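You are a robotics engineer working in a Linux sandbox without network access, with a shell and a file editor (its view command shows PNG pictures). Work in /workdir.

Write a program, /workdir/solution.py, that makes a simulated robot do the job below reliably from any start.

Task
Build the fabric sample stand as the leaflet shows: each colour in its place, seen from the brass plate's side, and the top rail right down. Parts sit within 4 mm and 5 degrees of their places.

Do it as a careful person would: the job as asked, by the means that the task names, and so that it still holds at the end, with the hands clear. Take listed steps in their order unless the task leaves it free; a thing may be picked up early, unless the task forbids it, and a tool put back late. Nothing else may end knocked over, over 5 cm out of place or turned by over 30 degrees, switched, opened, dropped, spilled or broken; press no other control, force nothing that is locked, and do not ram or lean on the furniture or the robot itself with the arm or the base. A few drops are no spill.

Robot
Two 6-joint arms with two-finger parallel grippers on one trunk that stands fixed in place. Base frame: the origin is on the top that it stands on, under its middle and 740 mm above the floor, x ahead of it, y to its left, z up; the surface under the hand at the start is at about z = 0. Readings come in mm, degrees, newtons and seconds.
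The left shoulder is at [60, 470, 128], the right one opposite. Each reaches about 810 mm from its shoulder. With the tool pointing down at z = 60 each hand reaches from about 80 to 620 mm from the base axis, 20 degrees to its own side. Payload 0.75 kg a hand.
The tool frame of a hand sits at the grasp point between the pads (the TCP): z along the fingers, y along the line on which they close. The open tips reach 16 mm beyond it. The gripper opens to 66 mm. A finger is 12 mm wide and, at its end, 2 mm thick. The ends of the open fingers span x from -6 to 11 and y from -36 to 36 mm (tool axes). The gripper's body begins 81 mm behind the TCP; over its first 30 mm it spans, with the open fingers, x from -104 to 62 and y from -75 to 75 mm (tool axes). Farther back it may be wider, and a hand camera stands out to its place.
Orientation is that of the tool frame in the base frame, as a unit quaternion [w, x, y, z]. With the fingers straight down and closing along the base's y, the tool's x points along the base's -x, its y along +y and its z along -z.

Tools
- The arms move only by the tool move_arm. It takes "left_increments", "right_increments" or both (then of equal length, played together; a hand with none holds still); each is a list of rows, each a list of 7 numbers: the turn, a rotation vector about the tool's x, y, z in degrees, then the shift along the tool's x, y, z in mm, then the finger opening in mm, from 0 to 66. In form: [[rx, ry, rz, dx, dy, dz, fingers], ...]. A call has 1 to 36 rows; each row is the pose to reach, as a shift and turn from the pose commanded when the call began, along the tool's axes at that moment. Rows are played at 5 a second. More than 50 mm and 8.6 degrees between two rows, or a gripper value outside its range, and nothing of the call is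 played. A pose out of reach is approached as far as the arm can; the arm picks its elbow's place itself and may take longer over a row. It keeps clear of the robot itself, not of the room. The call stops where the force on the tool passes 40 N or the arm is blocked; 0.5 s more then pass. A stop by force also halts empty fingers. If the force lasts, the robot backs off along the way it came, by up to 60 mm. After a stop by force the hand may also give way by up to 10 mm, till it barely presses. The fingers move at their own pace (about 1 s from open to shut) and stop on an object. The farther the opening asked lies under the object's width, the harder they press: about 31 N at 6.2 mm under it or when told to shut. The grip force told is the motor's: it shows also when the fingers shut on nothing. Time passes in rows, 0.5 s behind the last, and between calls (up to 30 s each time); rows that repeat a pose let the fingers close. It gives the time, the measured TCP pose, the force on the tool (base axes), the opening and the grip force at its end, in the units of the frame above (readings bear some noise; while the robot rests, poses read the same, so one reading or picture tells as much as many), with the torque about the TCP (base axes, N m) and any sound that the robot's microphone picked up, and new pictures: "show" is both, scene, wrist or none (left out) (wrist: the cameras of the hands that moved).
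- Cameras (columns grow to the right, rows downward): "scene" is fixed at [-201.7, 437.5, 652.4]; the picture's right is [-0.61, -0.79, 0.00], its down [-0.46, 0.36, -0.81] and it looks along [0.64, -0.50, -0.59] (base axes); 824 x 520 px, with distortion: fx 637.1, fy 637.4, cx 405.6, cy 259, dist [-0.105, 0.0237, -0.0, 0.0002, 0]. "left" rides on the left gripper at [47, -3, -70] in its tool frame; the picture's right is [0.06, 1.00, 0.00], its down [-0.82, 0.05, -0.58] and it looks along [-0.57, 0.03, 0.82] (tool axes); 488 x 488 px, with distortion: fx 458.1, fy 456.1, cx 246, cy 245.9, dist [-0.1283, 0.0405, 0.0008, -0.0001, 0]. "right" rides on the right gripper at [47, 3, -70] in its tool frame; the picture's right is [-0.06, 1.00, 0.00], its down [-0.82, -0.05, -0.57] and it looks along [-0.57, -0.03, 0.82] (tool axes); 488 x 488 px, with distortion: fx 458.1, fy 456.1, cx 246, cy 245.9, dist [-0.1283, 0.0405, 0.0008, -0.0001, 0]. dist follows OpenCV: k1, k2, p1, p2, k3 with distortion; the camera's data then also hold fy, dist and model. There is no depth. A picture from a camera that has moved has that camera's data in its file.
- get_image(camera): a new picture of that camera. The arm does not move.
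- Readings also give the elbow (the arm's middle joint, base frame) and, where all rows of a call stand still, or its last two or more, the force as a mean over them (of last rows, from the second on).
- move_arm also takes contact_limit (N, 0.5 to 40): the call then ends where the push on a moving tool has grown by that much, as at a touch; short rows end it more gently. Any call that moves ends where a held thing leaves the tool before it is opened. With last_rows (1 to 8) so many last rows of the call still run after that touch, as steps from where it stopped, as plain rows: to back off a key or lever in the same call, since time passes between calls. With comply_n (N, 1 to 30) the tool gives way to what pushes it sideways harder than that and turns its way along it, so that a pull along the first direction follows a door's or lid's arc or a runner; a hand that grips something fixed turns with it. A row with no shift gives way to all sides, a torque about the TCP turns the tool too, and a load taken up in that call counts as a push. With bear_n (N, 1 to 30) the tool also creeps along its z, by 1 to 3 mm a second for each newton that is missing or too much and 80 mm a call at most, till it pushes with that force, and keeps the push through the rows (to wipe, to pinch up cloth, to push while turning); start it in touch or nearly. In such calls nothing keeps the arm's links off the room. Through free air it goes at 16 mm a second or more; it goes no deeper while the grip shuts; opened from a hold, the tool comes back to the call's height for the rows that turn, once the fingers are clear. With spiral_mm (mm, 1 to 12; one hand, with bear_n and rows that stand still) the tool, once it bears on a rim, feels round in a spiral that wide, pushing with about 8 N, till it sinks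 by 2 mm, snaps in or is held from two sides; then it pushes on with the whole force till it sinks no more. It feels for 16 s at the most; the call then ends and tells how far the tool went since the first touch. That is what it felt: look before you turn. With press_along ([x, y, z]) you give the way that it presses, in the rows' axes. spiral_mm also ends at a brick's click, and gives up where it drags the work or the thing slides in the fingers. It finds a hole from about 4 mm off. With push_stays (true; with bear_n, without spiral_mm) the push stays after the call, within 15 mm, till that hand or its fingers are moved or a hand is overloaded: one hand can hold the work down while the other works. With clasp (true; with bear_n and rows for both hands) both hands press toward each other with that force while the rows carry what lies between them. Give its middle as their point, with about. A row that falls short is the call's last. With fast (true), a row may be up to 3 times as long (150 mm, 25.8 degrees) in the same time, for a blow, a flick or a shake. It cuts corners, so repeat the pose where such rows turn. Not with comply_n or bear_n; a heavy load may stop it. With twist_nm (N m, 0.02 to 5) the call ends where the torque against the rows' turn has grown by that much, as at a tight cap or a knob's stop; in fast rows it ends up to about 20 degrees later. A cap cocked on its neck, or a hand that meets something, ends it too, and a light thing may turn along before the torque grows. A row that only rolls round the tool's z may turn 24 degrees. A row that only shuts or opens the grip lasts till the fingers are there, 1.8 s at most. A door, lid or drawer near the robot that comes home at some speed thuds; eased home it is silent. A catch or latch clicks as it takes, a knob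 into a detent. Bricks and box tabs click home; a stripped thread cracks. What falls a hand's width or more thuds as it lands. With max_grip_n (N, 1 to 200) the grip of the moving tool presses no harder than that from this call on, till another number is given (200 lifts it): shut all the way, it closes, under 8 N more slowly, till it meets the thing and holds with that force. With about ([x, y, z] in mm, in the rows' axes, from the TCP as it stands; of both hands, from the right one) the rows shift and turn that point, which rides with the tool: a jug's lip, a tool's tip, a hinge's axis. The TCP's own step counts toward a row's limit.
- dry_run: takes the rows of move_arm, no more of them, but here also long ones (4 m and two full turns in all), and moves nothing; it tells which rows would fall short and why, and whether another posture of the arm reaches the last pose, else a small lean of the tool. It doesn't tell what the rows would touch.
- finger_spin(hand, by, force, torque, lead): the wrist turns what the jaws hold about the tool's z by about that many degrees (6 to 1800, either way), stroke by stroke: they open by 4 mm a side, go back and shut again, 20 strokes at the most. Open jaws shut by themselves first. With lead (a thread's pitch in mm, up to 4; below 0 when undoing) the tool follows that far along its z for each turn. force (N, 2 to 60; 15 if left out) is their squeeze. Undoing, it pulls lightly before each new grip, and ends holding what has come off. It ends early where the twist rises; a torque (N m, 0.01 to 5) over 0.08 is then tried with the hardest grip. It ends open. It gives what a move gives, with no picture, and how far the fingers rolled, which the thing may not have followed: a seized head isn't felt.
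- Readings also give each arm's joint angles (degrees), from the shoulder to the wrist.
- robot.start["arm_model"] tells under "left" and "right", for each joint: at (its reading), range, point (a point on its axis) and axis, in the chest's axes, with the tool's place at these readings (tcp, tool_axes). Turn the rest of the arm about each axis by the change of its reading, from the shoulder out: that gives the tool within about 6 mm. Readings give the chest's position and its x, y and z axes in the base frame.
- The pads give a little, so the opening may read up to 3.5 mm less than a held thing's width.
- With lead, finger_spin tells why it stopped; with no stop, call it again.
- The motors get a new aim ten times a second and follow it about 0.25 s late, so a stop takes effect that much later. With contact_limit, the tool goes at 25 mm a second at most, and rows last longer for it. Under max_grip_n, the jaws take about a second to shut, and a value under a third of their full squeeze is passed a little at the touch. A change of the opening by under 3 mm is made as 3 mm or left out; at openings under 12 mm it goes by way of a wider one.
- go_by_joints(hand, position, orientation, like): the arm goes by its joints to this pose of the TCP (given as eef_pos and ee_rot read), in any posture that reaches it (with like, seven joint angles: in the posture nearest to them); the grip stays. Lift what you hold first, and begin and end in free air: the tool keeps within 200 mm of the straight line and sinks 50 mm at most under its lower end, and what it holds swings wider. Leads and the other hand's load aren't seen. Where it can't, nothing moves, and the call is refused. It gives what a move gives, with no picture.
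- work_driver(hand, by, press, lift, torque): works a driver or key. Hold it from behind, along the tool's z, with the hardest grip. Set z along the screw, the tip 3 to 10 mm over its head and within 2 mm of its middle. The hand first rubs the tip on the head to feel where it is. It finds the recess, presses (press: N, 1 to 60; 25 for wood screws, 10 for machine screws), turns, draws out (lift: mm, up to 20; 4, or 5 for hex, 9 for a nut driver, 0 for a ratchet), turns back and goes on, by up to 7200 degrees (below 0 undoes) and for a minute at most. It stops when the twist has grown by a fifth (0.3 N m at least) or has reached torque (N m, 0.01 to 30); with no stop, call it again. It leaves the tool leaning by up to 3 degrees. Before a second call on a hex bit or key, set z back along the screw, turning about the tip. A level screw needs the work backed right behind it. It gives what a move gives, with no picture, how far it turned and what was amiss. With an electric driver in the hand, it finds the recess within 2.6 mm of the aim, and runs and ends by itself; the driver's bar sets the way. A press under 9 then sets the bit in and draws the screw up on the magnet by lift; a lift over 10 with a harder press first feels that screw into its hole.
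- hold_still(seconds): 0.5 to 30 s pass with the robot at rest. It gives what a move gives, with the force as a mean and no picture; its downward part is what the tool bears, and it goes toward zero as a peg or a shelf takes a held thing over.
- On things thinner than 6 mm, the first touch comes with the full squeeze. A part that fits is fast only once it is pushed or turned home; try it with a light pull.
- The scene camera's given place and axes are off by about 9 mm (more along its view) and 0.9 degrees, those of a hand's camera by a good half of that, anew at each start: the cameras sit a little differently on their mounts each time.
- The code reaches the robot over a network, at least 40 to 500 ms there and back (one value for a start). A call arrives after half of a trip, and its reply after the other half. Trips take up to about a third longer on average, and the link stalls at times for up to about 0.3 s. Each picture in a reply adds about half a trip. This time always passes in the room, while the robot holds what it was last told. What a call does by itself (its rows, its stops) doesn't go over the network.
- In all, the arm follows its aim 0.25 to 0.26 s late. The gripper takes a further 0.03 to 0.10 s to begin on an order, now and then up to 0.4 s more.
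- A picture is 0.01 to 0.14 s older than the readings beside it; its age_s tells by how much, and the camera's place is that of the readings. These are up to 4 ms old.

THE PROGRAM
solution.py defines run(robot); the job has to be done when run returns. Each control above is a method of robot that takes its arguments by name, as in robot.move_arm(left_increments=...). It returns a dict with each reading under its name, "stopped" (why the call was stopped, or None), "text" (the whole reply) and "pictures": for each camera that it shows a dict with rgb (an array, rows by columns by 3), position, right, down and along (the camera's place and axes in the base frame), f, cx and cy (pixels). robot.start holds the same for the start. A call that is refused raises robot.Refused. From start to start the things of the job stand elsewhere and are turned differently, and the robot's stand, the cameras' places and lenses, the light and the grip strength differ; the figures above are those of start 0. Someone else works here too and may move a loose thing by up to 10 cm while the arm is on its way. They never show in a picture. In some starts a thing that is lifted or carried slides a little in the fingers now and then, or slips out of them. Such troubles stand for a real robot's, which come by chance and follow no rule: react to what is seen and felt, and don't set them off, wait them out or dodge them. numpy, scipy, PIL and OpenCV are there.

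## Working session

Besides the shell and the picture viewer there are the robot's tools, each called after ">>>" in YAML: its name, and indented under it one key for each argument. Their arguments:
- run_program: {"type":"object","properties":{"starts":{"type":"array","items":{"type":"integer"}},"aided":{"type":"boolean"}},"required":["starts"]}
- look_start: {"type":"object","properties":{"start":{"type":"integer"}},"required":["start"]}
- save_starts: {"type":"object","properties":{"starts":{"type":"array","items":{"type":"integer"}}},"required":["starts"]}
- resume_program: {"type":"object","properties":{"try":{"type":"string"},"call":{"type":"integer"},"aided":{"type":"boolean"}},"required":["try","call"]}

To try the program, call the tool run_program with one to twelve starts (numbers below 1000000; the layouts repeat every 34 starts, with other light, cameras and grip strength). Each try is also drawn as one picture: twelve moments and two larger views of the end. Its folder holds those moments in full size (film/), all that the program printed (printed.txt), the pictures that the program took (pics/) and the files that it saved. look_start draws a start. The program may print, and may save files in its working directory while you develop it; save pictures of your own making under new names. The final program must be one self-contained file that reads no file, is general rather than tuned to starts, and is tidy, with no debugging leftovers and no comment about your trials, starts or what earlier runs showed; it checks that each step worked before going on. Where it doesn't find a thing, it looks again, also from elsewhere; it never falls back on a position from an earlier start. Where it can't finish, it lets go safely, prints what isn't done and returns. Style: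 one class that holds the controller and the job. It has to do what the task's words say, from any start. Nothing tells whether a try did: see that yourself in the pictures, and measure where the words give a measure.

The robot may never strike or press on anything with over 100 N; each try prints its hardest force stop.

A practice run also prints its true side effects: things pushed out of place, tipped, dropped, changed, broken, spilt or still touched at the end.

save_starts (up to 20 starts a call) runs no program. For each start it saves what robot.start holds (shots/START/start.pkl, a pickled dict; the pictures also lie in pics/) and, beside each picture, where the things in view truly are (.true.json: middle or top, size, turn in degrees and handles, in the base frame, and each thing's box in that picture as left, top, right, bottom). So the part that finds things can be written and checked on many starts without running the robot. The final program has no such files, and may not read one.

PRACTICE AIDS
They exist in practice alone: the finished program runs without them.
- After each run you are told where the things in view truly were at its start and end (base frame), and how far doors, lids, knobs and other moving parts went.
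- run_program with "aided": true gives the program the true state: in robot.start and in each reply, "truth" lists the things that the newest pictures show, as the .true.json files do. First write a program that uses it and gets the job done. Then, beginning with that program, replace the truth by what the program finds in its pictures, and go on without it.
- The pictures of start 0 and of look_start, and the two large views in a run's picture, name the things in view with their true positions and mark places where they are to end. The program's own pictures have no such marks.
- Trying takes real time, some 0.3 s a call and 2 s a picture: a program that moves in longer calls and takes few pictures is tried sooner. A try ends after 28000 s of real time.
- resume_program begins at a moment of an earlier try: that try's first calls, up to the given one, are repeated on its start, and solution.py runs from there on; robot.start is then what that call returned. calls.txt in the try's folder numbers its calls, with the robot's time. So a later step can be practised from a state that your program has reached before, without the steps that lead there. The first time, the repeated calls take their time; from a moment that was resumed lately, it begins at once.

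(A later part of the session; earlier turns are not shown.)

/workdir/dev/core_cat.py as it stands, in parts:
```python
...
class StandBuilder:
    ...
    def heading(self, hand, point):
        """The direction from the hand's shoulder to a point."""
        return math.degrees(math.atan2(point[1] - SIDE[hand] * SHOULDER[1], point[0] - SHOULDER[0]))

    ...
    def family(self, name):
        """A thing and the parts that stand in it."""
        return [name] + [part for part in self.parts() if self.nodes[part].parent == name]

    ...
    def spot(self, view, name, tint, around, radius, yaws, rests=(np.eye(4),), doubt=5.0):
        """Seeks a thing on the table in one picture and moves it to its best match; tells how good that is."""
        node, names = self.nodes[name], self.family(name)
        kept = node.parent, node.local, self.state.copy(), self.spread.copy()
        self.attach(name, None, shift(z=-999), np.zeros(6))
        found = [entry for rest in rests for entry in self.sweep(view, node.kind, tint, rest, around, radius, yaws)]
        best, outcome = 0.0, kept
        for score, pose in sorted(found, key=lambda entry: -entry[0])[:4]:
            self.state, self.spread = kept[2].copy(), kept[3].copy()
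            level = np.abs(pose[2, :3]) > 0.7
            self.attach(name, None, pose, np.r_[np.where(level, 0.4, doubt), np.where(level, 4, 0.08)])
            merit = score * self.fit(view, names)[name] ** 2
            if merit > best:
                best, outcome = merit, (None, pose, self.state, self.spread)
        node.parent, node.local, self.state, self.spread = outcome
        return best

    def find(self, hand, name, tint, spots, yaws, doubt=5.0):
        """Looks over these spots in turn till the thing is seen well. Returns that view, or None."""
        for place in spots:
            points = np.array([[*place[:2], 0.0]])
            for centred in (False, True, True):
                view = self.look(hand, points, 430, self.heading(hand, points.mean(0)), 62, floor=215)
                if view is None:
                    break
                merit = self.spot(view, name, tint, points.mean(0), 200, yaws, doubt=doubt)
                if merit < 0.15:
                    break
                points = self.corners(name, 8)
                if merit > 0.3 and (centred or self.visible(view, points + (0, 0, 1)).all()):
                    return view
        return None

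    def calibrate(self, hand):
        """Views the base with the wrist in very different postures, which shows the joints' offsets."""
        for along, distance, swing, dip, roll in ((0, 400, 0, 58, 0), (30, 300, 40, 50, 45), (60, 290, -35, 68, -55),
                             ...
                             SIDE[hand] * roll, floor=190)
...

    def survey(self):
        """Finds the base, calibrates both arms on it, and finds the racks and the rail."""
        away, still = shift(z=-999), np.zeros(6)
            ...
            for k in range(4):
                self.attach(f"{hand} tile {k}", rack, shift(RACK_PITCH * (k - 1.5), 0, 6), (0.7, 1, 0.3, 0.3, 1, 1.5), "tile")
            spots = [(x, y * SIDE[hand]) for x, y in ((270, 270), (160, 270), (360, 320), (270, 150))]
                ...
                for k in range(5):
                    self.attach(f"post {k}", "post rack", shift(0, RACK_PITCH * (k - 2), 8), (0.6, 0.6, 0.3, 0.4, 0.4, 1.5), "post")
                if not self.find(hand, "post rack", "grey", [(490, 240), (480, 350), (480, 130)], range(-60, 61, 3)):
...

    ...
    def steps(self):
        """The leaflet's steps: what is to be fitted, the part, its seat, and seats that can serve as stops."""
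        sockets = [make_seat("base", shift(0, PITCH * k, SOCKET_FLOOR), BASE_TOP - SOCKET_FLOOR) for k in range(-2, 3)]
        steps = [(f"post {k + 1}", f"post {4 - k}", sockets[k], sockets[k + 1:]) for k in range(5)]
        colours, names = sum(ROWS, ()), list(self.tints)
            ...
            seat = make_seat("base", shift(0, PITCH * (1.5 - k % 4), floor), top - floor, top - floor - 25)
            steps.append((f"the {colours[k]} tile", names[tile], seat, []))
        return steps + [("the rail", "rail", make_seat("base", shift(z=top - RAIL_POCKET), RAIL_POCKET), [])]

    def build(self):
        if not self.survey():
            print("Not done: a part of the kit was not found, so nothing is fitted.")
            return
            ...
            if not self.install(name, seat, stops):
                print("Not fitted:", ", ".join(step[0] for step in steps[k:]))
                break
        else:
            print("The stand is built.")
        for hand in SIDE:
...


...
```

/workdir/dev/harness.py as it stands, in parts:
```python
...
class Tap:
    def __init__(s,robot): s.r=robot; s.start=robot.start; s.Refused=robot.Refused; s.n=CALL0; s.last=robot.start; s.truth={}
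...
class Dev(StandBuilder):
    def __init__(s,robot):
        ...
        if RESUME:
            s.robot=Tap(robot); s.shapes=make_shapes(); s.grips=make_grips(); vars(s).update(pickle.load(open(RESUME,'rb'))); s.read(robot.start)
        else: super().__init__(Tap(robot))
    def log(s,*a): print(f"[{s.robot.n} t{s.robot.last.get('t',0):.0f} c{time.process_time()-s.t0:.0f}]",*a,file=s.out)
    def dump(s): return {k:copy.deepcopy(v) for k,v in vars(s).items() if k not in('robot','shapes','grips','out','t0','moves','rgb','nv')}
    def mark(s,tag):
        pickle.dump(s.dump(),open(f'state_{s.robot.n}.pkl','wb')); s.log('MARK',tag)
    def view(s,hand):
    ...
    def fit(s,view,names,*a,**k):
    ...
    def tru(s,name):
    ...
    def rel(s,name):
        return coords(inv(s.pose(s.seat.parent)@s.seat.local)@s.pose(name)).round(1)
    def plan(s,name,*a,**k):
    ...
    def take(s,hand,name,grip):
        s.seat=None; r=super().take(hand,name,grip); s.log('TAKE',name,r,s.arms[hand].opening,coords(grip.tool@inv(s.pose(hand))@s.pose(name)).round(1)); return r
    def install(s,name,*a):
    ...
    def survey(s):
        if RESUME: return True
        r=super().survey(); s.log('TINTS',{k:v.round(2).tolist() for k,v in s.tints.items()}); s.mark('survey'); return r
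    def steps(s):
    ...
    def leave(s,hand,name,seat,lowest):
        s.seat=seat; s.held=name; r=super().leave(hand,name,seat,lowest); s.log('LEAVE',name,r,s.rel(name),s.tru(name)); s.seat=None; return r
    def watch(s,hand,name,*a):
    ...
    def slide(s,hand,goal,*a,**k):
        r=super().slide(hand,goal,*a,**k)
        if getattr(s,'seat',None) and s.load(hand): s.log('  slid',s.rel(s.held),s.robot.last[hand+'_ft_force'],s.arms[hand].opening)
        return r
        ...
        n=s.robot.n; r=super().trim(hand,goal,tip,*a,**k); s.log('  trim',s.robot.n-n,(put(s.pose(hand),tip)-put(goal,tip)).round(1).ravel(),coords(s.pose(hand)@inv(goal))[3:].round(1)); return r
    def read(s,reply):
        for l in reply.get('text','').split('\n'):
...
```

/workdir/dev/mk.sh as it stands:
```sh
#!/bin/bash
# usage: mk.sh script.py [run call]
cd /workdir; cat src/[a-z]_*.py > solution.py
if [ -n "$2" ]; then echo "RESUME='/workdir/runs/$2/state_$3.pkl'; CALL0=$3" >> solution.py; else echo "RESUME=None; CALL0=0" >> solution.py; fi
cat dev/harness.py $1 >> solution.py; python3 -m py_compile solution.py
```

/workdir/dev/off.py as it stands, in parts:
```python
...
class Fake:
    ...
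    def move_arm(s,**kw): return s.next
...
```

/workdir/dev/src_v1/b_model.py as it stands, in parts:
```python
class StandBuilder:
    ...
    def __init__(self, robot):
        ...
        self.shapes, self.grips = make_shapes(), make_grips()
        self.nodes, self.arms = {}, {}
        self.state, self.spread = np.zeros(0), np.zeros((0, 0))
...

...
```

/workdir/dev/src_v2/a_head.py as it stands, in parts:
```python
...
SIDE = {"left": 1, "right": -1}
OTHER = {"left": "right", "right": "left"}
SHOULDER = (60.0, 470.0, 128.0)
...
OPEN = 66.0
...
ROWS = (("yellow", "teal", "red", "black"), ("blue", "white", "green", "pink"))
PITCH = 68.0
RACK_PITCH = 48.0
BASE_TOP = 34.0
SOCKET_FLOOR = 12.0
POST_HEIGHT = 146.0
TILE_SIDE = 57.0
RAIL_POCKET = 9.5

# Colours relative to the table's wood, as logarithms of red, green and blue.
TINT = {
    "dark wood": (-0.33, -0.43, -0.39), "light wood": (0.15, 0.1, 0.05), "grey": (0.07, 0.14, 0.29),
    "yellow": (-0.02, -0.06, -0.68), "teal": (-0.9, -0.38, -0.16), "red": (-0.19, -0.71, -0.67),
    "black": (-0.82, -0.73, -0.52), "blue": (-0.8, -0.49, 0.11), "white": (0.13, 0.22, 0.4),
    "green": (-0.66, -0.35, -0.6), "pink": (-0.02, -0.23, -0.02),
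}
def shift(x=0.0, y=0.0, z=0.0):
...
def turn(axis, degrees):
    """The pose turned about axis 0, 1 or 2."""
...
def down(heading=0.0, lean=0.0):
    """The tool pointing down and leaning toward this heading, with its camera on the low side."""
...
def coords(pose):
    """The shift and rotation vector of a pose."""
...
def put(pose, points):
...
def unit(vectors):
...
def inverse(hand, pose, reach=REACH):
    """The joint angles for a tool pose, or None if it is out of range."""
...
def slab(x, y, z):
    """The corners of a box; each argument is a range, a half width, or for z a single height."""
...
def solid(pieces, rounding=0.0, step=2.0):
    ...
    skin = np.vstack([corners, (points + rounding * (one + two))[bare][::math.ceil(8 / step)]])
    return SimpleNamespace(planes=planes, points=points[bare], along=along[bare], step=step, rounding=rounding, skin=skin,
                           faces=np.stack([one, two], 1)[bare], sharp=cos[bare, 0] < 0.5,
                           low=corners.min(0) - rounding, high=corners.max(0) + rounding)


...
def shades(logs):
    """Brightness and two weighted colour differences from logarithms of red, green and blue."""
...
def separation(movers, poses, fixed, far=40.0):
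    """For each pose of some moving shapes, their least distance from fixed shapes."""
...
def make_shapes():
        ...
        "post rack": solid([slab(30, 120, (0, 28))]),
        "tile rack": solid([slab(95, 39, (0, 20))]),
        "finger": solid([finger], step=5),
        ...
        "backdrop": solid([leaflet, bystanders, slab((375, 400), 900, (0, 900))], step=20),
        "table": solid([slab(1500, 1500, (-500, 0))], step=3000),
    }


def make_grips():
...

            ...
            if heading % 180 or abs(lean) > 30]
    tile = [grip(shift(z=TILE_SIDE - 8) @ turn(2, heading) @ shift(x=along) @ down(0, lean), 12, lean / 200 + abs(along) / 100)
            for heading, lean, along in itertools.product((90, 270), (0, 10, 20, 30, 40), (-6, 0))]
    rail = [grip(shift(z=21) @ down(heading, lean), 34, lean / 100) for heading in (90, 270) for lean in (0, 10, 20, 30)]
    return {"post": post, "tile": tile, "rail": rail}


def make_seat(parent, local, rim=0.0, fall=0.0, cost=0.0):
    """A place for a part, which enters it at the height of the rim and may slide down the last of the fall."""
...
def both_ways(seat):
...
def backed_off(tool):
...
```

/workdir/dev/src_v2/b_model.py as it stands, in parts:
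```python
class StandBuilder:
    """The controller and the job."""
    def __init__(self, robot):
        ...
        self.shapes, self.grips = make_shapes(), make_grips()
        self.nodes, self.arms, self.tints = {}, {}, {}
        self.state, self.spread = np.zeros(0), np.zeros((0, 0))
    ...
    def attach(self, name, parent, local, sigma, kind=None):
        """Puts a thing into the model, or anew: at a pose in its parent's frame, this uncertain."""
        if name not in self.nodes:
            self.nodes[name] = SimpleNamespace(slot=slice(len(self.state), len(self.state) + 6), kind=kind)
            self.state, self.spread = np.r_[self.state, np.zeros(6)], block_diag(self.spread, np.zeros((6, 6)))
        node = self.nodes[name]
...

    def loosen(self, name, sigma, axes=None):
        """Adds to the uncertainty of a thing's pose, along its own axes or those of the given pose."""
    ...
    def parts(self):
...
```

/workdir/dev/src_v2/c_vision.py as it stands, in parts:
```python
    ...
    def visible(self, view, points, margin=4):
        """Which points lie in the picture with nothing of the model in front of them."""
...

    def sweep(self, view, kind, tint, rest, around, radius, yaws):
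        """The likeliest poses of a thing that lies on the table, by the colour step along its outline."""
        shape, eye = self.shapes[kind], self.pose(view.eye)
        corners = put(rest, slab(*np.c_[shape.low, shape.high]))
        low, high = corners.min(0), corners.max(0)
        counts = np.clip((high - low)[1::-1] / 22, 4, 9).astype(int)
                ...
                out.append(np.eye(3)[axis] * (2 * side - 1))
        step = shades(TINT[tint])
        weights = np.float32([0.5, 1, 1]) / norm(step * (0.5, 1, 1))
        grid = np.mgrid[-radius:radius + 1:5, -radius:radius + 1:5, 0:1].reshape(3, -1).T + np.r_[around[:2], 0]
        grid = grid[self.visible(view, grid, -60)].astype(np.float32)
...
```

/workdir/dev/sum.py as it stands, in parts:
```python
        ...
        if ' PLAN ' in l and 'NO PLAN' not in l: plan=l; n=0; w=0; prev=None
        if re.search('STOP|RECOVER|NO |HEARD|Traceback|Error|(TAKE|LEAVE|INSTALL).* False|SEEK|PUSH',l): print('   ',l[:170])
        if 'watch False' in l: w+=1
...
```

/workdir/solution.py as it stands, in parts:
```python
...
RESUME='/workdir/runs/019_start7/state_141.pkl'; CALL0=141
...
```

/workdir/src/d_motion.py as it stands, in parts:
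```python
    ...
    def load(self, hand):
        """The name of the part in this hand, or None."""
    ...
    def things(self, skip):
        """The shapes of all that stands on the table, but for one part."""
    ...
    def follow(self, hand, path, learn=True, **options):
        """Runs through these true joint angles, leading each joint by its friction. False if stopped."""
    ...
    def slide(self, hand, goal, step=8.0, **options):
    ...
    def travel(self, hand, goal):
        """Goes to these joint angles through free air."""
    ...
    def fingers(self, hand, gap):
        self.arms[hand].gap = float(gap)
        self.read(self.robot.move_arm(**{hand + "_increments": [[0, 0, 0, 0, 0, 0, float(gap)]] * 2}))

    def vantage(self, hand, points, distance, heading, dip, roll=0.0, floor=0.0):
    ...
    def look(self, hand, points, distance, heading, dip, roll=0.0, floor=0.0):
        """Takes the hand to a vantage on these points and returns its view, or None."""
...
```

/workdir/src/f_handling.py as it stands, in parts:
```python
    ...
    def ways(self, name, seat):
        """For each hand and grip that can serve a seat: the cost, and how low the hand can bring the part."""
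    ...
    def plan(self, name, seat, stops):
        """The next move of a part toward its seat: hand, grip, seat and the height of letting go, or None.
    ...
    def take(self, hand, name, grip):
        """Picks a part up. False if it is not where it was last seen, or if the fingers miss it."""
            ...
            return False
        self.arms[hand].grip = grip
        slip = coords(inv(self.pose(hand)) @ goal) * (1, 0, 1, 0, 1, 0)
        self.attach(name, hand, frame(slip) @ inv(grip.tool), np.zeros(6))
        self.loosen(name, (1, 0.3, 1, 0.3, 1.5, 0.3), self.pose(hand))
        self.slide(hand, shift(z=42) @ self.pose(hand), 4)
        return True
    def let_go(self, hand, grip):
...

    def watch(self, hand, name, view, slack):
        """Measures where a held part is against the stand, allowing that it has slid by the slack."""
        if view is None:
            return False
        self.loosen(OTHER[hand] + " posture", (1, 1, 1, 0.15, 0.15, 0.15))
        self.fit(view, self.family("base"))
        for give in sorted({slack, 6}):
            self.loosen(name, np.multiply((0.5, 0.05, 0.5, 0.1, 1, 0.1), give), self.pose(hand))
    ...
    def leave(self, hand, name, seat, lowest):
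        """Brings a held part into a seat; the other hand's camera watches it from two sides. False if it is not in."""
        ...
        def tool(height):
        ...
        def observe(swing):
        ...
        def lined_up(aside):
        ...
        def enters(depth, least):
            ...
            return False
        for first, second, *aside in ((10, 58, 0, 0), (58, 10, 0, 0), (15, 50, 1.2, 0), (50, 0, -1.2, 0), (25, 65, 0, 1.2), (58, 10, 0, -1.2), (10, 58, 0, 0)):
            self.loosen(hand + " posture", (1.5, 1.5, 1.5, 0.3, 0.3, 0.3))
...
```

>>> resume_program:
  try: "019_start7"
  call: 141
  aided: true

```text
start 7: the program ran to its end; ended at 544 s after 49 calls; force stops 0; side effects: none; picture: runs/021_start7/film.png
truly, at the start (base frame, mm): grooved post middle [480.0, 360.0, 81.0], turned -84.0 degrees; grooved post middle [485.0, 312.0, 81.0], turned -84.0 degrees; grooved post middle [489.0, 265.0, 81.0], turned -84.0 degrees; grooved post middle [494.0, 217.0, 81.0], turned -84.0 degrees; grooved post middle [499.0, 169.0, 81.0], turned -84.0 degrees; fabric tile middle [262.0, -359.0, 34.0], turned -89.0 degrees; fabric tile middle [288.0, 186.0, 34.0], turned -88.0 degrees; fabric tile middle [192.0, 183.0, 34.0], turned -88.0 degrees; fabric tile middle [358.0, -357.0, 34.0], turned -89.0 degrees; fabric tile middle [336.0, 188.0, 34.0], turned -88.0 degrees; fabric tile middle [310.0, -358.0, 34.0], turned -89.0 degrees; fabric tile middle [214.0, -359.0, 34.0], turned -89.0 degrees; fabric tile middle [240.0, 185.0, 34.0], turned -88.0 degrees; top rail middle [460.0, -322.0, 10.0], turned -87.0 degrees; tile holder middle [286.0, -358.0, 10.0], turned -89.0 degrees; model vase middle [313.0, 522.0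, 19.0], turned -90.0 degrees
truly, at the end (base frame, mm): grooved post middle [335.0, -186.0, 85.0], turned -91.0 degrees; grooved post middle [335.0, -118.0, 85.0], turned -91.0 degrees; grooved post middle [335.0, -50.0, 85.0], turned -91.0 degrees; grooved post middle [335.0, 18.0, 85.0], turned -90.0 degrees; grooved post middle [335.0, 86.0, 85.0], turned -90.0 degrees; fabric tile middle [262.0, -359.0, 34.0], turned -89.0 degrees; fabric tile middle [288.0, 186.0, 34.0], turned -88.0 degrees; fabric tile middle [192.0, 183.0, 34.0], turned -88.0 degrees; fabric tile middle [358.0, -357.0, 34.0], turned -89.0 degrees; fabric tile middle [336.0, 188.0, 34.0], turned -88.0 degrees; fabric tile middle [310.0, -358.0, 34.0], turned -89.0 degrees; fabric tile middle [214.0, -359.0, 34.0], turned -89.0 degrees; fabric tile middle [240.0, 185.0, 34.0], turned -88.0 degrees; top rail middle [460.0, -322.0, 10.0], turned -87.0 degrees; sample stand base middle [335.0, -50.0, 17.0], turned -90.0 degrees; tile holder middle [264.0, 186.0, 10.0], turned -88.0 degrees
```

```bash
cd /workdir; python3 dev/sum.py 021; cat runs/021_start7/out.txt | cut -c1-200 | head -120
```

```text
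== 021_start7 [190 t544 c9] MARK post 0
    p1l15:1 p0l25:1
[141 t421 c0] STEPS [('the yellow tile', 'right tile 1'), ('the teal tile', 'left tile 2'), ('the red tile', 'left tile 0'), ('the black tile', 'right tile 3'), ('the blue tile', 'left tile 3'), ('the
[141 t421 c1] PLAN post 1 left lean 15 [0. 1.] to [339.  20.  12.   0.   0.   0.] fall 0.0
[143 t429 c2] fit 1 l {'post rack': 1.0, 'post 0': 1.0, 'post 1': 0.97} [ 0.4 -0.2  0.6  0.1 -0.1  0.1]
[146 t434 c2]   trim 1 [ 0.9  0.3 -1.1] [ 0.1  0.3 -0.1]
[147 t437 c2]   trim 0 [ 0.8 -0.9  2. ] [-0.  -0.2  0. ]
[149 t442 c2] TAKE post 1 True 20.7 [ 0.   1.6 -1.4  0.1  0.  -0. ]
[152 t454 c3] fit 2 r {'base': 0.81, 'post 2': 0.85, 'post 3': 0.0, 'post 4': 0.0} [-0.8 -0.3  1.2  0.1 -0.1  0.1]
[152 t454 c3] fit 2 r {'post 1': 0.98} [ 1.2  0.6  0.3  0.3 -0.   0.4]
[152 t454 c3]   watch True hd 40 rel [ 0.2  0.3 45.5  0.3  0.3  0.4] slip [ 0.2  0.6  0.3  0.3 -0.   0.3] est [339.6  19.4 130.2] [0.3 0.5 0.5] true ([335.0, 18.0, 130.0], -90.0, 1)
[153 t456 c4] fit 3 l {'post 1': 0.99} [-1.2  0.4  0.  -0.   0.4 -0.1]
[154 t459 c4]   slid [ 0.4 -1.  28.8 -0.   0.1 -0.2] [14.7, -20.4, 4.6] 20.7
[154 t459 c4]   trim 0 [ 0.5 -1.   7.8  0.5 -1.   7.8] [-0.   0.1 -0.2]
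[155 t460 c4] fit 4 r {'base': 0.76, 'post 2': 0.9, 'post 3': 0.0, 'post 4': 0.0} [-0.2 -0.1  0.3 -0.   0.   0. ]
[155 t460 c4] fit 4 r {'post 1': 1.0} [-0.  -0.2 -0.2 -0.1  0.   0.1]
[155 t460 c4]   watch True hd 41 rel [ 0.3 -1.1 28.7 -0.1  0.2 -0.1] slip [-1.   0.7  0.1  0.2  0.3  0.2] est [339.5  18.5 113.4] [-0.1  0.4  0. ] true ([335.0, 17.0, 113.0], -91.0, 1)
[157 t465 c4] fit 5 r {'base': 0.94, 'post 2': 0.96, 'post 3': 1.0, 'post 4': 0.0} [ 0.6  0.8  0.6  0.1  0.  -0.1]
[157 t465 c4] fit 5 r {'post 1': 1.0} [-1.3 -0.2  0.5  0.1 -0.2  0.1]
[157 t465 c4]   watch True hd 58 rel [-1.1 -1.4 29.8 -0.1  0.  -0.1] slip [-1.   0.9  0.2  0.3  0.3  0.3] est [337.8  18.2 114.6] [-0.1  0.3  0. ] true ([335.0, 17.0, 114.0], -91.0, 1)
[159 t469 c4]   trim 2 [ 0.6 -1.   6.1  0.7 -1.   6.2] [ 0.  -0.  -0.1]
[160 t470 c4] fit 6 r {'base': 0.91, 'post 2': 0.95, 'post 3': 1.0, 'post 4': 0.0} [-0.1 -0.  -0.1  0.   0.1 -0.1]
[160 t470 c4] fit 6 r {'post 1': 1.0} [-0.5  0.1  0.1  0.1 -0.1  0.1]
[160 t470 c4]   watch True hd 58 rel [ 0.2 -1.  27.6  0.1 -0.1 -0. ] slip [-1.   1.1  0.1  0.3  0.3  0.3] est [339.   18.3 112.3] [0.1 0.1 0.1] true ([336.0, 17.0, 111.0], -91.0, 1)
[160 t470 c4]   trim 0 [ 0.3 -1.   6.6  0.3 -1.   6.6] [ 0.1 -0.1 -0. ]
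[161 t474 c4]   slid [-0.7  0.8 16.   1.1  0.6  0.1] dip 12.6 [-0.02  1.22  0.07 -0.   -0.05  0.07] [-5.7, 7.1, 0.3]
[162 t476 c4]   slid [-0.9  1.4  9.2  1.6  0.9  0.1] dip 7.9 [-0.02  0.71  0.05  0.01 -0.16 -0.06] [-2.9, 5.3, 1.9]
[163 t479 c4]   slid [-0.1 -0.4  1.3 -0.3 -0.1  0.2] [11.7, -17.4, 5.6] 20.7
[166 t484 c5] fit 7 r {'base': 0.9, 'post 1': 0.93, 'post 2': 0.95, 'post 3': 1.0, 'post 4': 0.0} [-0.1  0.1 -0.1  0.   0.  -0. ]
[166 t484 c5] LEAVE post 1 True [-0.2 -0.2  0.4  0.  -0.5  0.4] est [338.1  19.2  85.1] [ 0.  -0.2  0.5] true ([335.0, 18.0, 85.0], -90.0, 0)
[166 t484 c5] INSTALL post 1 True
[166 t484 c5] MARK post 1
[166 t484 c6] PLAN post 0 left lean 25 [0.  0.9] to [338.  87.  12.   0.   0.   0.] fall 0.0
[168 t492 c6] fit 8 l {'post rack': 0.0, 'post 0': 0.91} [ 0.4  0.7  0.3  0.  -0.   0. ]
[170 t496 c6]   trim 0 [ 0.6 -0.4  0.6] [0.1 0.  0. ]
[171 t498 c6]   trim 0 [ 0.1  0.4 -0.5] [ 0.1  0.  -0. ]
[173 t504 c6] TAKE post 0 True 20.7 [ 0.  -0.6  3.4 -0.1 -0.  -0. ]
[176 t514 c7] fit 9 r {'base': 0.75, 'post 1': 0.91, 'post 2': 0.0, 'post 3': 0.0, 'post 4': 0.0} [-0.3 -0.4  1.9  0.1 -0.   0.1]
[176 t514 c8] fit 9 r {'post 0': 0.98} [ 2.6  0.  -0.   0.1 -0.3  0.4]
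[176 t514 c8]   watch True hd 36 rel [ 1.3 -0.7 47.2 -0.3 -0.7  0.4] slip [ 0.7  0.   0.   0.1 -0.2  0.3] est [339.3  87.  131.9] [-0.2 -0.4  0.5] true ([335.0, 85.0, 132.0], -90.0, 1)
[177 t516 c8] fit 10 l {'post 0': 0.96} [-1.   0.3  0.1 -0.   0.3 -0. ]
[178 t519 c8]   slid [-0.5 -0.9 29.  -0.1  0.2  0.1] [1.9, -1.5, 6.4] 20.7
[179 t520 c8]   trim 1 [ 1.4 -1.2  6.6  1.3 -1.2  6.6] [-0.1 -0.2  0.1]
[180 t521 c8] fit 11 r {'base': 0.78, 'post 1': 0.96, 'post 2': 0.0, 'post 3': 0.0, 'post 4': 0.0} [-0.  -0.  -0.1  0.   0.   0. ]
[180 t521 c8] fit 11 r {'post 0': 0.99} [-0.2 -0.1 -0.3 -0.1  0.   0. ]
[180 t521 c8]   watch True hd 36 rel [ 1.  -1.2 27.  -0.2 -0.1  0.1] slip [-0.3  0.2 -0.1 -0.   0.   0.3] est [339.6  86.4 111.7] [-0.2  0.1  0.3] true ([335.0, 84.0, 112.0], -90.0, 1)
[182 t527 c8] fit 12 r {'base': 0.9, 'post 1': 0.95, 'post 2': 1.0, 'post 3': 0.0, 'post 4': 0.0} [ 0.7  0.3  0.8  0.1  0.1 -0.2]
[182 t527 c8] fit 12 r {'post 0': 0.97} [-1.2 -0.2  0.3  0.  -0.1  0.1]
[182 t527 c8]   watch True hd 58 rel [-0.8 -1.  25.9 -0.1 -0.   0.2] slip [-0.3  0.3 -0.1 -0.   0.   0.3] est [338.   86.5 110.7] [-0.   0.2  0.3] true ([335.0, 85.0, 110.0], -90.0, 1)
[183 t529 c8]   trim 1 [ 0.4 -0.7  4.9  0.4 -0.7  4.9] [ 0.  -0.2  0.1]
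[184 t530 c9] fit 13 r {'base': 0.88, 'post 1': 0.94, 'post 2': 1.0, 'post 3': 0.0, 'post 4': 0.0} [-0.3  0.1  0.2 -0.   0.1 -0.1]
[184 t530 c9] fit 13 r {'post 0': 1.0} [-0.6 -0.2  0.1 -0.  -0.   0.1]
[184 t530 c9]   watch True hd 58 rel [ 0.1 -1.  26.4 -0.  -0.3  0.1] slip [-0.3  0.2 -0.1 -0.   0.   0.3] est [338.5  86.5 111.1] [-0.  -0.1  0.3] true ([336.0, 85.0, 110.0], -91.0, 0)
[184 t530 c9]   trim 0 [ 0.2 -1.   5.4  0.2 -1.   5.3] [-0.  -0.3  0.1]
[185 t533 c9]   slid [-0.4  0.5 17.5  0.7  0.4 -0.1] dip 11.4 [-0.09  1.09  0.    0.09  0.01 -0.36] [0.5, -0.7, 4.5]
[186 t536 c9]   slid [-0.7  1.1 10.7  1.2  0.8 -0. ] dip 9.4 [-0.01  0.82  0.02  0.01 -0.17 -0.03] [-1.7, 2.0, 2.0]
[187 t538 c9]   slid [ 0.1 -0.7  1.1 -0.4 -0.1  0.2] [10.4, -10.8, 3.8] 20.7
[190 t544 c9] fit 14 r {'base': 0.82, 'post 0': 0.94, 'post 1': 0.97, 'post 2': 1.0, 'post 3': 0.0, 'post 4': 0.0} [-0.1 -0.1 -0.  -0.   0.  -0. ]
[190 t544 c9] LEAVE post 0 True [-0.1 -0.1  0.8 -0.  -0.5  0.4] est [338.   87.2  85.5] [ 0.  -0.2  0.5] true ([335.0, 86.0, 85.0], -90.0, 0)
[190 t544 c9] INSTALL post 0 True
[190 t544 c9] MARK post 0
```

```bash
cd /workdir; cat > dev/slips.py <<'E'
import re,sys,glob,numpy as np
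for f in sorted(sum([glob.glob(f'runs/{a}_*/out.txt') for a in sys.argv[1:]],[])):
    out=[]
    for l in open(f):
        m=re.search(r'TAKE (.*) True',l)
        if m: name=m[1]; prev=0; k=0; t0=int(re.search(r' t(\d+)',l)[1])
        m=re.search(r'watch True.* slip \[([^\]]*)\]',l)
        if m:
            s=np.array(m[1].split(),float); k+=1
            if abs(s[2]-prev)>3: out.append(f"{name} w{k} +{int(re.search(r' t(\d+)',l)[1])-t0}s {s[2]-prev:.0f}")
            prev=s[2]
    print(f.split('/')[1],'; '.join(out))
E
python3 dev/slips.py 017 018 019
```

```text
017_start0 
018_start1 
018_start2 
018_start4 post 4 w1 +12s -14
018_start5 
018_start6 post 3 w1 +13s -4; left tile 2 w1 +19s -5
018_start7 
018_start8 
018_start9 post 3 w1 +13s -4; post 2 w1 +13s -9; left tile 2 w1 +20s -4; left tile 3 w1 +18s -8
019_start10 post 4 w1 +19s -7; right tile 2 w1 +25s -4; right tile 2 w2 +41s 6
019_start11 post 3 w2 +32s -3
019_start12 right tile 1 w1 +24s -8; right tile 2 w1 +29s -4
019_start13 left tile 3 w1 +19s -3; left tile 1 w1 +24s -5
019_start14 left tile 2 w1 +21s -7; right tile 3 w1 +21s -4
019_start4 
019_start5 
019_start7 post 3 w1 +22s -10
```

```bash
cd /workdir; python3 - <<'E'
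def sub(p,*pairs):
    s=open(p).read()
    for a,b in pairs:
        assert s.count(a)==1,(p,a,s.count(a))
        s=s.replace(a,b)
    open(p,'w').write(s)
sub('src/a_head.py',
('''    "dark wood": (-0.33, -0.43, -0.39), "light wood": (0.15, 0.1, 0.05), "grey": (0.07, 0.14, 0.29),
''','''    "base": (-0.33, -0.43, -0.39), "rail": (-0.33, -0.43, -0.39), "post": (0.15, 0.1, 0.05),
    "post rack": (0.07, 0.14, 0.29), "tile rack": (0.07, 0.14, 0.29),
'''),
('''    return SimpleNamespace(planes=planes, points=points[bare], along=along[bare], step=step, rounding=rounding, skin=skin,
                           faces=np.stack([one, two], 1)[bare], sharp=cos[bare, 0] < 0.5,
                           low=corners.min(0) - rounding, high=corners.max(0) + rounding)
''','''    low, high = corners.min(0) - rounding, corners.max(0) + rounding
    return SimpleNamespace(planes=planes, points=points[bare], along=along[bare], step=step, rounding=rounding,
                           faces=np.stack([one, two], 1)[bare], sharp=cos[bare, 0] < 0.5, skin=skin,
                           low=low, high=high, box=slab(*np.c_[low, high]))
'''),
('slab(1500, 1500, (-500, 0))','slab(1500, 1500, (-500, -2.5))'),
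('''    tile = [grip(shift(z=TILE_SIDE - 8) @ turn(2, heading) @ shift(x=along) @ down(0, lean), 12, lean / 200 + abs(along) / 100)
            for heading, lean, along in itertools.product((90, 270), (0, 10, 20, 30, 40), (-6, 0))]
    rail = [grip(shift(z=21) @ down(heading, lean), 34, lean / 100) for heading in (90, 270) for lean in (0, 10, 20, 30)]
    return {"post": post, "tile": tile, "rail": rail}
''','''    tile = [grip(shift(z=TILE_SIDE - 8) @ turn(2, heading) @ shift(x=-back) @ down(0, lean), 12, lean / 200 + back / 100)
            for heading, lean, back in itertools.product((90, 270), (0, 10, 20, 30, 40), (0, 6))]
    tile += [grip(shift(z=TILE_SIDE - 24) @ down(heading, lean) @ shift(z=-12), TILE_SIDE, 1)
             for heading, lean in itertools.product((0, 180), (55, 65))]
    rail = [grip(shift(z=21) @ down(heading, lean), 34, lean / 100)
            for heading, lean in itertools.product((90, 270), (0, 10, 20, 30))]
    return {"post": post, "tile": tile, "rail": rail}


def make_rests(kind):
    """The poses in which a thing can come to rest on the table."""
    if kind == "post":
        return [np.eye(4)] + [turn(2, yaw) @ shift(-POST_HEIGHT / 2, 0, height) @ turn(1, 90) @ turn(2, roll)
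                              for yaw in (0, 180) for roll, height in ((0, 11), (90, 10))]
    return [np.eye(4)] + [shift(-TILE_SIDE / 2, 0, 6) @ turn(1, 90)] * (kind == "tile")
'''))
sub('src/b_model.py',
('self.nodes, self.arms, self.tints = {}, {}, {}','self.nodes, self.arms = {}, {}'),
('''            self.nodes[name] = SimpleNamespace(slot=slice(len(self.state), len(self.state) + 6), kind=kind)
''','''            self.nodes[name] = SimpleNamespace(slot=slice(len(self.state), len(self.state) + 6), kind=kind,
                                               tint=shades(TINT.get(kind, (0, 0, 0))))
'''),
('''    def loosen(self''','''    def forget(self, name, kind=None):
        """Marks a thing as not found yet."""
        self.attach(name, None, shift(z=-999), np.zeros(6), kind)

    def loosen(self'''))
sub('src/c_vision.py',
('def sweep(self, view, kind, tint, rest, around, radius, yaws):','def sweep(self, view, name, rest, around, yaws):'),
('''        shape, eye = self.shapes[kind], self.pose(view.eye)
        corners = put(rest, slab(*np.c_[shape.low, shape.high]))
''','''        eye, step, corners = self.pose(view.eye), self.nodes[name].tint, put(rest, self.shape(name).box)
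'''),
('''        step = shades(TINT[tint])
''',''),
('np.mgrid[-radius:radius + 1:5, -radius:radius + 1:5, 0:1]','np.mgrid[-200:201:5, -200:201:5, 0:1]'))
sub('src/d_motion.py',
('''        self.arms[hand].gap = float(gap)
        self.read(self.robot.move_arm(**{hand + "_increments": [[0, 0, 0, 0, 0, 0, float(gap)]] * 2}))
''','''        self.arms[hand].gap = float(min(gap, OPEN))
        self.read(self.robot.move_arm(**{hand + "_increments": [[0, 0, 0, 0, 0, 0, self.arms[hand].gap]] * 2}))
'''))
E
cat > src/e_survey.py <<'E'

    # ------------------------------------------------------------------ finding things

    def heading(self, hand, point):
        """The direction from the hand's shoulder to a point."""
        return math.degrees(math.atan2(point[1] - SIDE[hand] * SHOULDER[1], point[0] - SHOULDER[0]))

    def hands_near(self, point):
        return sorted(SIDE, key=lambda hand: -SIDE[hand] * point[1])

    def family(self, name):
        """A thing and the parts that stand in it."""
        return [name] + [part for part in self.parts() if self.nodes[part].parent == name]

    def park(self, hand):
        return self.travel(hand, inverse(hand, shift(250, 380 * SIDE[hand], 290) @ down(-20 * SIDE[hand], 10)))

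    def lay(self, name, pose, doubt):
        """Puts a thing on the model's table, this uncertain along it."""
        upright = np.abs(pose[2, :3]) > 0.7
        self.attach(name, None, pose, np.r_[np.where(upright, 0.4, doubt), np.where(upright, min(doubt, 4), 0.08)])

    def spot(self, view, name, around, yaws, doubt):
        """Seeks a thing on the table in one picture and moves it to its best match; tells how good that is."""
        node = self.nodes[name]
        best, outcome = 0.0, (node.parent, node.local, self.state.copy(), self.spread.copy())
        prior = outcome[2:]
        self.forget(name)
        found = [entry for rest in make_rests(node.kind) for entry in self.sweep(view, name, rest, around, yaws)]
        for score, pose in found:
            self.state, self.spread = map(np.copy, prior)
            self.lay(name, pose, doubt)
            merit = score * self.fit(view, self.family(name))[name] ** 2
            if merit > best:
                best, outcome = merit, (None, pose, self.state, self.spread)
        node.parent, node.local, self.state, self.spread = outcome
        return best

    def find(self, hand, name, spots, yaws, doubt=5.0):
        """Looks over these spots in turn till the thing is seen well. Returns that view, or None."""
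        for place in spots:
            points = np.array([[*place, 0.0]])
            for centred in (False, True, True):
                view = self.look(hand, points, 430, self.heading(hand, points.mean(0)), 62, floor=215)
                merit = self.spot(view, name, points.mean(0), yaws, doubt) if view else 0
                if merit < 0.15:
                    break
                points = put(self.pose(name), self.shape(name).box)
                points = points[points[:, 2] > points[:, 2].mean()] + (0, 0, 1)
                points += 10 * unit(points - points.mean(0))
                if merit > 0.3 and (centred or self.visible(view, points).all()):
                    return view
        return None

    def search(self, name, last):
        """Seeks a thing on the table around the pose where it last was, with either hand."""
        spots = last[:2, 3] + np.array([(0, 0), (0, 150), (0, -150), (-130, 0), (130, 0)])
        for hand in self.hands_near(last[:3, 3]):
            self.park(OTHER[hand])
            if self.find(hand, name, spots, coords(last)[5] + np.arange(-90, 90, 4)):
                return True
        self.attach(name, None, last, np.zeros(6))
        return False

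    def confirm(self, name, hands):
        """Whether a part is seen where the model has it; tries several vantages."""
        holder = self.nodes[name].parent
        for hand, (swing, dip) in itertools.product(hands, ((0, 35), (25, 50))):
            points = put(self.pose(name), self.shape(name).box)
            heading = -20 * SIDE[hand] if holder == "base" else self.heading(hand, points[0])
            view = self.look(hand, points, 260 + np.ptp(points, axis=0).max() / 2, heading - SIDE[hand] * swing, dip)
            self.loosen(hand + " posture", (1, 1, 1, 0.15, 0.15, 0.15))
            if view and self.fit(view, self.family(holder or name))[name] > 0.6:
                return True
        return False

    def calibrate(self, hand):
        """Views the base with the wrist in very different postures, which shows the joints' offsets."""
        side = SIDE[hand]
        for along, distance, swing, dip, roll in ((0, 400, 0, 58, 0), (30, 300, 40, 50, 45), (60, 290, -35, 68, -55),
                                                  (0, 300, 0, 32, 0), (40, 280, 45, 60, -60), (40, 330, 0, 75, 120)):
            points = put(self.pose("base"), np.array([[0, side * along + y, BASE_TOP + 1] for y in (-60, 0, 60)]))
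            view = self.look(hand, points, distance, self.heading(hand, points[1]) + side * swing, dip, side * roll, 190)
            if view:
                self.fit(view, ["base"], 0.6)

    def find_tiles(self, hand):
        """Finds the rack of tiles on this hand's side, and reads their colours."""
        rack = hand + " rack"
        self.forget(rack, "tile rack")
        for k in range(4):
            self.attach(f"{hand} tile {k}", rack, shift(RACK_PITCH * (k - 1.5), 0, 6), (0.7, 1, 0.3, 0.3, 1, 1.5), "tile")
        spots = [(x, y * SIDE[hand]) for x, y in ((270, 270), (160, 270), (360, 320), (270, 150))]
        view = self.find(hand, rack, spots, range(-90, 90, 4))
        for name in self.family(rack)[1:] if view else ():
            self.nodes[name].tint = self.tint(view, name)
        return view

    def find_posts(self):
        self.forget("post rack", "post rack")
        for k in range(5):
            self.attach(f"post {k}", "post rack", shift(0, RACK_PITCH * (k - 2), 8), (0.6, 0.6, 0.3, 0.4, 0.4, 1.5), "post")
        return self.find("left", "post rack", [(490, 240), (480, 350), (480, 130)], range(-60, 61, 3))

    def find_rail(self):
        self.forget("rail", "rail")
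        return self.find("right", "rail", [(440, -200), (440, -350), (420, -50)], range(-45, 46, 3))

    def survey(self):
        """Finds the base, calibrates both arms on it, and finds the racks and the rail."""
        self.forget("base", "base")
        for hand in sorted(SIDE, key=lambda hand: SIDE[hand] * self.pose(hand)[1, 3]):
            self.park(hand)
        if not self.find("right", "base", [(320, -50), (300, -200), (300, 50)], range(-30, 31, 3), 25):
            return False
        for hand, find_rest in (("right", self.find_rail), ("left", self.find_posts)):
            self.calibrate(hand)
            if not (self.find_tiles(hand) and find_rest()):
                return False
            self.park(hand)
        return True
E
python3 - <<'E'
def sub(p,*pairs):
    s=open(p).read()
    for a,b in pairs:
        assert s.count(a)==1,(p,a,s.count(a))
        s=s.replace(a,b)
    open(p,'w').write(s)
p='/workdir/src/f_handling.py'
sub(p,
('''        self.arms[hand].grip = grip
''','''        lifts = np.array([shift(z=height) for height in range(42, 170, 8)])
        clear = separation([(self.shape(name), self.pose(name))], lifts, self.things(name)) > 6
        self.arms[hand].grip = grip
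'''),
("self.slide(hand, shift(z=42) @ self.pose(hand), 4)","self.slide(hand, lifts[clear.argmax()] @ self.pose(hand), 4)"),
('''    def watch(self, hand, name, view, slack):
        """Measures where a held part is against the stand, allowing that it has slid by the slack."""
''','''    def watch(self, hand, name, seat, view, slack):
        """Measures where a held part is against its seat, allowing that it has slid by the slack."""
'''),
('''        self.fit(view, self.family("base"))
''','''        if not any(self.fit(view, self.family("base")).values()) and seat.parent == "base":
            return False
'''))
s=open(p).read()
a=s.index("        for first, second, *aside in")
s=s[:a]+'''        for first, second, *aside in ATTEMPTS:
            self.loosen(hand + " posture", (1.5, 1.5, 1.5, 0.3, 0.3, 0.3))
            if not self.watch(hand, name, seat, observe(first), 6):
                continue
            self.fit(self.view(hand), [name], 0.6)
            self.slide(hand, tool(seat.rim + 6), 5)
            lined_up(aside)
            if not self.watch(hand, name, seat, self.view(other), 0.5):
                continue
            self.watch(hand, name, seat, observe(second), 0)
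            if not lined_up(aside) and self.watch(hand, name, seat, self.view(other), 0.2):
                lined_up(aside)
            if (enters(7, 1) or enters(11, 2)) and enters(14, 6):
                break
            self.slide(hand, tool(seat.rim + 20), 4, learn=False)
            self.loosen(name, (0, 0.5, 0, 1.5, 0, 1.5), self.pose(hand))
        else:
            if seat.parent:
                return False
        self.slide(hand, tool(lowest or -3), 3, learn=False)
        self.seat(name, seat)
        self.let_go(hand, self.arms[hand].grip)
        return self.confirm(name, [other])

    def seat(self, name, seat):
        """Puts a part into a seat of the model."""
        if seat.parent:
            self.attach(name, seat.parent, seat.local, (0.6, 0.6, 2, 0.7, 0.7, 1))
        else:
            self.lay(name, seat.local, 3)
'''
open(p,'w').write(s)
sub('/workdir/src/a_head.py',
('''RAIL_POCKET = 9.5
''','''RAIL_POCKET = 9.5

# The attempts to bring a part in: the two directions from which it is watched, and how far aside it is aimed.
ATTEMPTS = ((10, 58, 0, 0), (58, 10, 0, 0), (15, 50, -1.2, 0), (50, 0, 1.2, 0), (25, 65, 0, 1.2), (58, 10, 0, -1.2))
'''))
E
cat > src/g_job.py <<'E'

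    # ------------------------------------------------------------------ mishaps

    def clearings(self, name):
        """Free places on the table to stand a part on, those in front of the base first."""
        front = self.pose("base")[:2, 3] * (1, 0) - (140, 0)
        places = sorted(itertools.product(range(150, 560, 40), range(-400, 401, 50)), key=lambda xy: norm(xy - front))
        poses = np.array([shift(*place) for place in places])
        free = separation([(self.shape(name), np.eye(4))], poses, self.things(name), 60) > 45
        return [make_seat(None, pose) for pose in poses[free]]

    def set_down(self, hand):
        """Stands the part that this hand holds on a free place of the table, which it returns."""
        name = self.load(hand)
        way = hand, [grip is self.arms[hand].grip for grip in self.grips[self.nodes[name].kind]].index(True)
        for stop in self.clearings(name)[::2]:
            for turned in both_ways(stop):
                if self.load(hand) and way in self.ways(name, turned):
                    self.leave(hand, name, turned, 0)
                    if not self.load(hand):
                        return [turned]
        return []

    def free_hands(self):
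        """Lets go safely and parks both arms. Returns the seats into which parts were put."""
        seats = []
        for hand, arm in self.arms.items():
            with contextlib.suppress(InterruptedError):
                seats += self.set_down(hand) if self.load(hand) else []
            if arm.gap < OPEN and not self.load(hand):
                self.slide(hand, backed_off(self.pose(hand)))
                self.fingers(hand, OPEN)
        for hand in [*SIDE, "left"]:
            self.park(hand)
        return seats

    def orient(self, name):
        """Chooses among the poses of a lying part that look alike from afar."""
        pose, half = self.pose(name), shift(z=self.shape(name).high[2] / 2)
        if self.nodes[name].kind == "tile":
            poses = [pose @ half @ turn(0, angle) @ inv(half) for angle in (0, 90, 180, 270)]
            costs = [min(self.ways(name, make_seat(None, pose, 16)).values(), default=(9,)) for pose in poses]
            self.lay(name, poses[costs.index(min(costs))], 2)

    def recover(self, name, seats):
        """Finds everything again after a mishap, the part in one of these seats or on the table."""
        seats = self.free_hands() + seats
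        if any(map(self.load, SIDE)):
            return False
        last = self.pose(name)
        self.forget(name)
        for thing in self.parts():
            if thing != name and self.nodes[thing].parent is None:
                self.search(thing, self.pose(thing))
        for seat in seats:
            self.seat(name, seat)
            hand = self.hands_near(self.pose(name)[:3, 3])[0]
            self.park(OTHER[hand])
            if self.confirm(name, [hand]):
                return True
        if not self.search(name, last):
            return False
        if self.pose(name)[2, 2] < 0.5:
            self.orient(name)
        return True

    # ------------------------------------------------------------------ the job

    def seated(self, name, seat):
        """Whether the model has the part in this seat, with no corner more than about 3 mm out."""
        shape = self.shape(name)
        misses = [put(self.pose(name), shape.box) - put(self.pose(seat.parent) @ way.local, shape.box)
                  for way in both_ways(seat)]
        return self.nodes[name].parent == seat.parent and norm(misses, axis=2).max(1).min() < 3 + shape.high[2] / 100

    def install(self, name, seat, stops):
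        """Brings a part into its seat, by way of a stop if need be, and tries again after a mishap."""
        for _ in range(8):
            origin = make_seat(self.nodes[name].parent, self.nodes[name].local)
            move = self.plan(name, seat, stops + self.clearings(name)[:12:2])
            if move is None:
                return False
            hand, grip, target, lowest = move
            try:
                done = self.take(hand, name, grip) and self.leave(hand, name, target, lowest)
            except InterruptedError as mishap:
                print(mishap)
                done = False
            if not done:
                grip.cost += 0.2
                if not self.recover(name, [origin, target]):
                    return False
            if self.seated(name, seat):
                return True
        return False

    def steps(self):
        """The leaflet's steps: what is to be fitted, the part, its seat, and seats that can serve as stops."""
        sockets = [make_seat("base", shift(0, PITCH * k, SOCKET_FLOOR), BASE_TOP - SOCKET_FLOOR) for k in range(-2, 3)]
        steps = [(f"post {k + 1}", f"post {4 - k}", sockets[k], sockets[k + 1:]) for k in range(5)]
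        colours, names = sum(ROWS, ()), [name for name in self.parts() if self.nodes[name].kind == "tile"]
        misfits = [[norm(self.nodes[name].tint - shades(TINT[colour])) for name in names] for colour in colours]
        top = SOCKET_FLOOR + POST_HEIGHT
        for k, tile in zip(*linear_sum_assignment(misfits)):
            floor = BASE_TOP + TILE_SIDE * (k // 4)
            seat = make_seat("base", shift(0, PITCH * (1.5 - k % 4), floor), top - floor, top - floor - 25)
            steps.append((f"the {colours[k]} tile", names[tile], seat, []))
        return steps + [("the rail", "rail", make_seat("base", shift(z=top - RAIL_POCKET), RAIL_POCKET), [])]

    def build(self):
        if self.survey():
            steps = self.steps()
            while steps and self.install(*steps[0][1:]):
                steps.pop(0)
            print("Not fitted: " + ", ".join(step[0] for step in steps) if steps else "The stand is built.")
        else:
            print("Not done: a part of the kit was not found, so nothing is fitted.")
        self.free_hands()


def run(robot):
    StandBuilder(robot).build()
E
python3 - <<'E'
p='/workdir/dev/harness.py'; s=open(p).read()
s=s.replace("s.log('TINTS',{k:v.round(2).tolist() for k,v in s.tints.items()})","s.log('TINTS',{k:v.tint.round(2).tolist() for k,v in s.nodes.items() if v.kind=='tile'})")
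s=s.replace("s.seat=None","s.st=None").replace("s.seat=seat","s.st=seat").replace("s.seat.parent","s.st.parent").replace("s.seat.local","s.st.local").replace("getattr(s,'seat',None)","getattr(s,'st',None)")
s=s.replace("s.read(robot.start)\n","""s.read(robot.start)
        if RESUME:
            vars(s).pop('seat',None)
            for k,n in s.nodes.items():
                if not hasattr(n,'tint'): n.tint=s.tints.get(k,shades(TINT.get(n.kind,(0,0,0))))
""",1).replace("        else: super().__init__(Tap(robot))","        if not RESUME: super().__init__(Tap(robot))")
s=s.replace("    def read(s,reply):","""    def confirm(s,name,*a):
        r=super().confirm(name,*a); s.log('CONFIRM',name,r,s.nodes[name].parent,s.tru(name)); return r
    def search(s,name,*a):
        r=super().search(name,*a); s.log('SEARCH',name,r,coords(s.pose(name)).round(1)); return r
    def read(s,reply):""")
open(p,'w').write(s)
E
dev/mk.sh dev/s5.py; grep -n "def tru" -A3 dev/harness.py | head; sed -n 10,22p dev/harness.py
```

```text
53:    def true(s,word,near):
54-        T=[t for t in s.robot.last.get('truth',[]) if word in t['name']]
55-        if not T: return None
56-        t=min(T,key=lambda t:norm(np.array(t['centre'])-near)); return t['centre'],t['yaw'],t['tilt']
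57:    def tru(s,name):
58-        k=s.nodes[name].kind; w={'post':'grooved','tile':'fabric tile','rail':'top rail'}[k]; c=put(s.pose(name),(s.shape(name).low+s.shape(name).high)/2); t=s.true(w,c)
59-        return f'est {c.round(1)} {coords(s.pose(name))[3:].round(1)} true {t}'
60-    def rel(s,name):
        return g
class Dev(StandBuilder):
    def __init__(s,robot):
        s.out=open('out.txt','w',buffering=1); s.nv=0; s.t0=time.process_time(); os.makedirs('v',exist_ok=True); s.moves=[]
        if RESUME:
            s.robot=Tap(robot); s.shapes=make_shapes(); s.grips=make_grips(); vars(s).update(pickle.load(open(RESUME,'rb'))); s.read(robot.start)
        if RESUME:
            vars(s).pop('seat',None)
            for k,n in s.nodes.items():
                if not hasattr(n,'tint'): n.tint=s.tints.get(k,shades(TINT.get(n.kind,(0,0,0))))
        if not RESUME: super().__init__(Tap(robot))
    def log(s,*a): print(f"[{s.robot.n} t{s.robot.last.get('t',0):.0f} c{time.process_time()-s.t0:.0f}]",*a,file=s.out)
    def dump(s): return {k:copy.deepcopy(v) for k,v in vars(s).items() if k not in('robot','shapes','grips','out','t0','moves','rgb','nv')}
```

```bash
cd /workdir; sed -i 's/self\.seat(name, seat)/self.assume(name, seat)/; s/def seat(self, name, seat)/def assume(self, name, seat)/' src/f_handling.py src/g_job.py; cat > dev/s7.py <<'E'
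def script(b):
    rng=np.random.default_rng(int(abs(b.robot.start['left_eef_pos'][0])*10+b.robot.start['pictures']['left']['f']*100))
    todo={f'post {rng.integers(5)}',f'left tile {rng.integers(4)}',f'right tile {rng.integers(4)}'}
    if rng.random()<0.5: todo.add('rail')
    b.log('DROPS',todo); follow=Dev.follow
    def dropping(s,hand,path,**k):
        name=s.load(hand)
        if name in todo and not s.arms[hand].gap and len(path)>6 and norm(np.ptp(path,axis=0))>15:
            todo.discard(name); f=rng.uniform(0.05,0.8); follow(s,hand,path[:max(1,int(len(path)*f))]); s.log('DROP',name,round(f,2),coords(s.pose(name)).round())
            s.robot.move_arm(**{hand+'_increments':[[0,0,0,0,0,0,40.0 if name!='rail' else 60.]]*3}); s.fingers(hand,0)
        return follow(s,hand,path,**k)
    Dev.follow=dropping
    b.build()
E
dev/mk.sh dev/s7.py; sed -i "s/'STOP|RECOVER|NO |HEARD|Traceback|Error|(TAKE|LEAVE|INSTALL).\* False|SEEK|PUSH'/'STOP|RECOVERED|NO |Traceback|Error|(TAKE|LEAVE|INSTALL|CONFIRM|SEARCH).* False|DROP|SEARCH .*(tile|post) [0-9]'/" dev/sum.py; grep -n "re.search('" dev/sum.py
```

```text
6:        if re.search('STOP|RECOVERED|NO |Traceback|Error|(TAKE|LEAVE|INSTALL|CONFIRM|SEARCH).* False|DROP|SEARCH .*(tile|post) [0-9]',l): print('   ',l[:170])
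```

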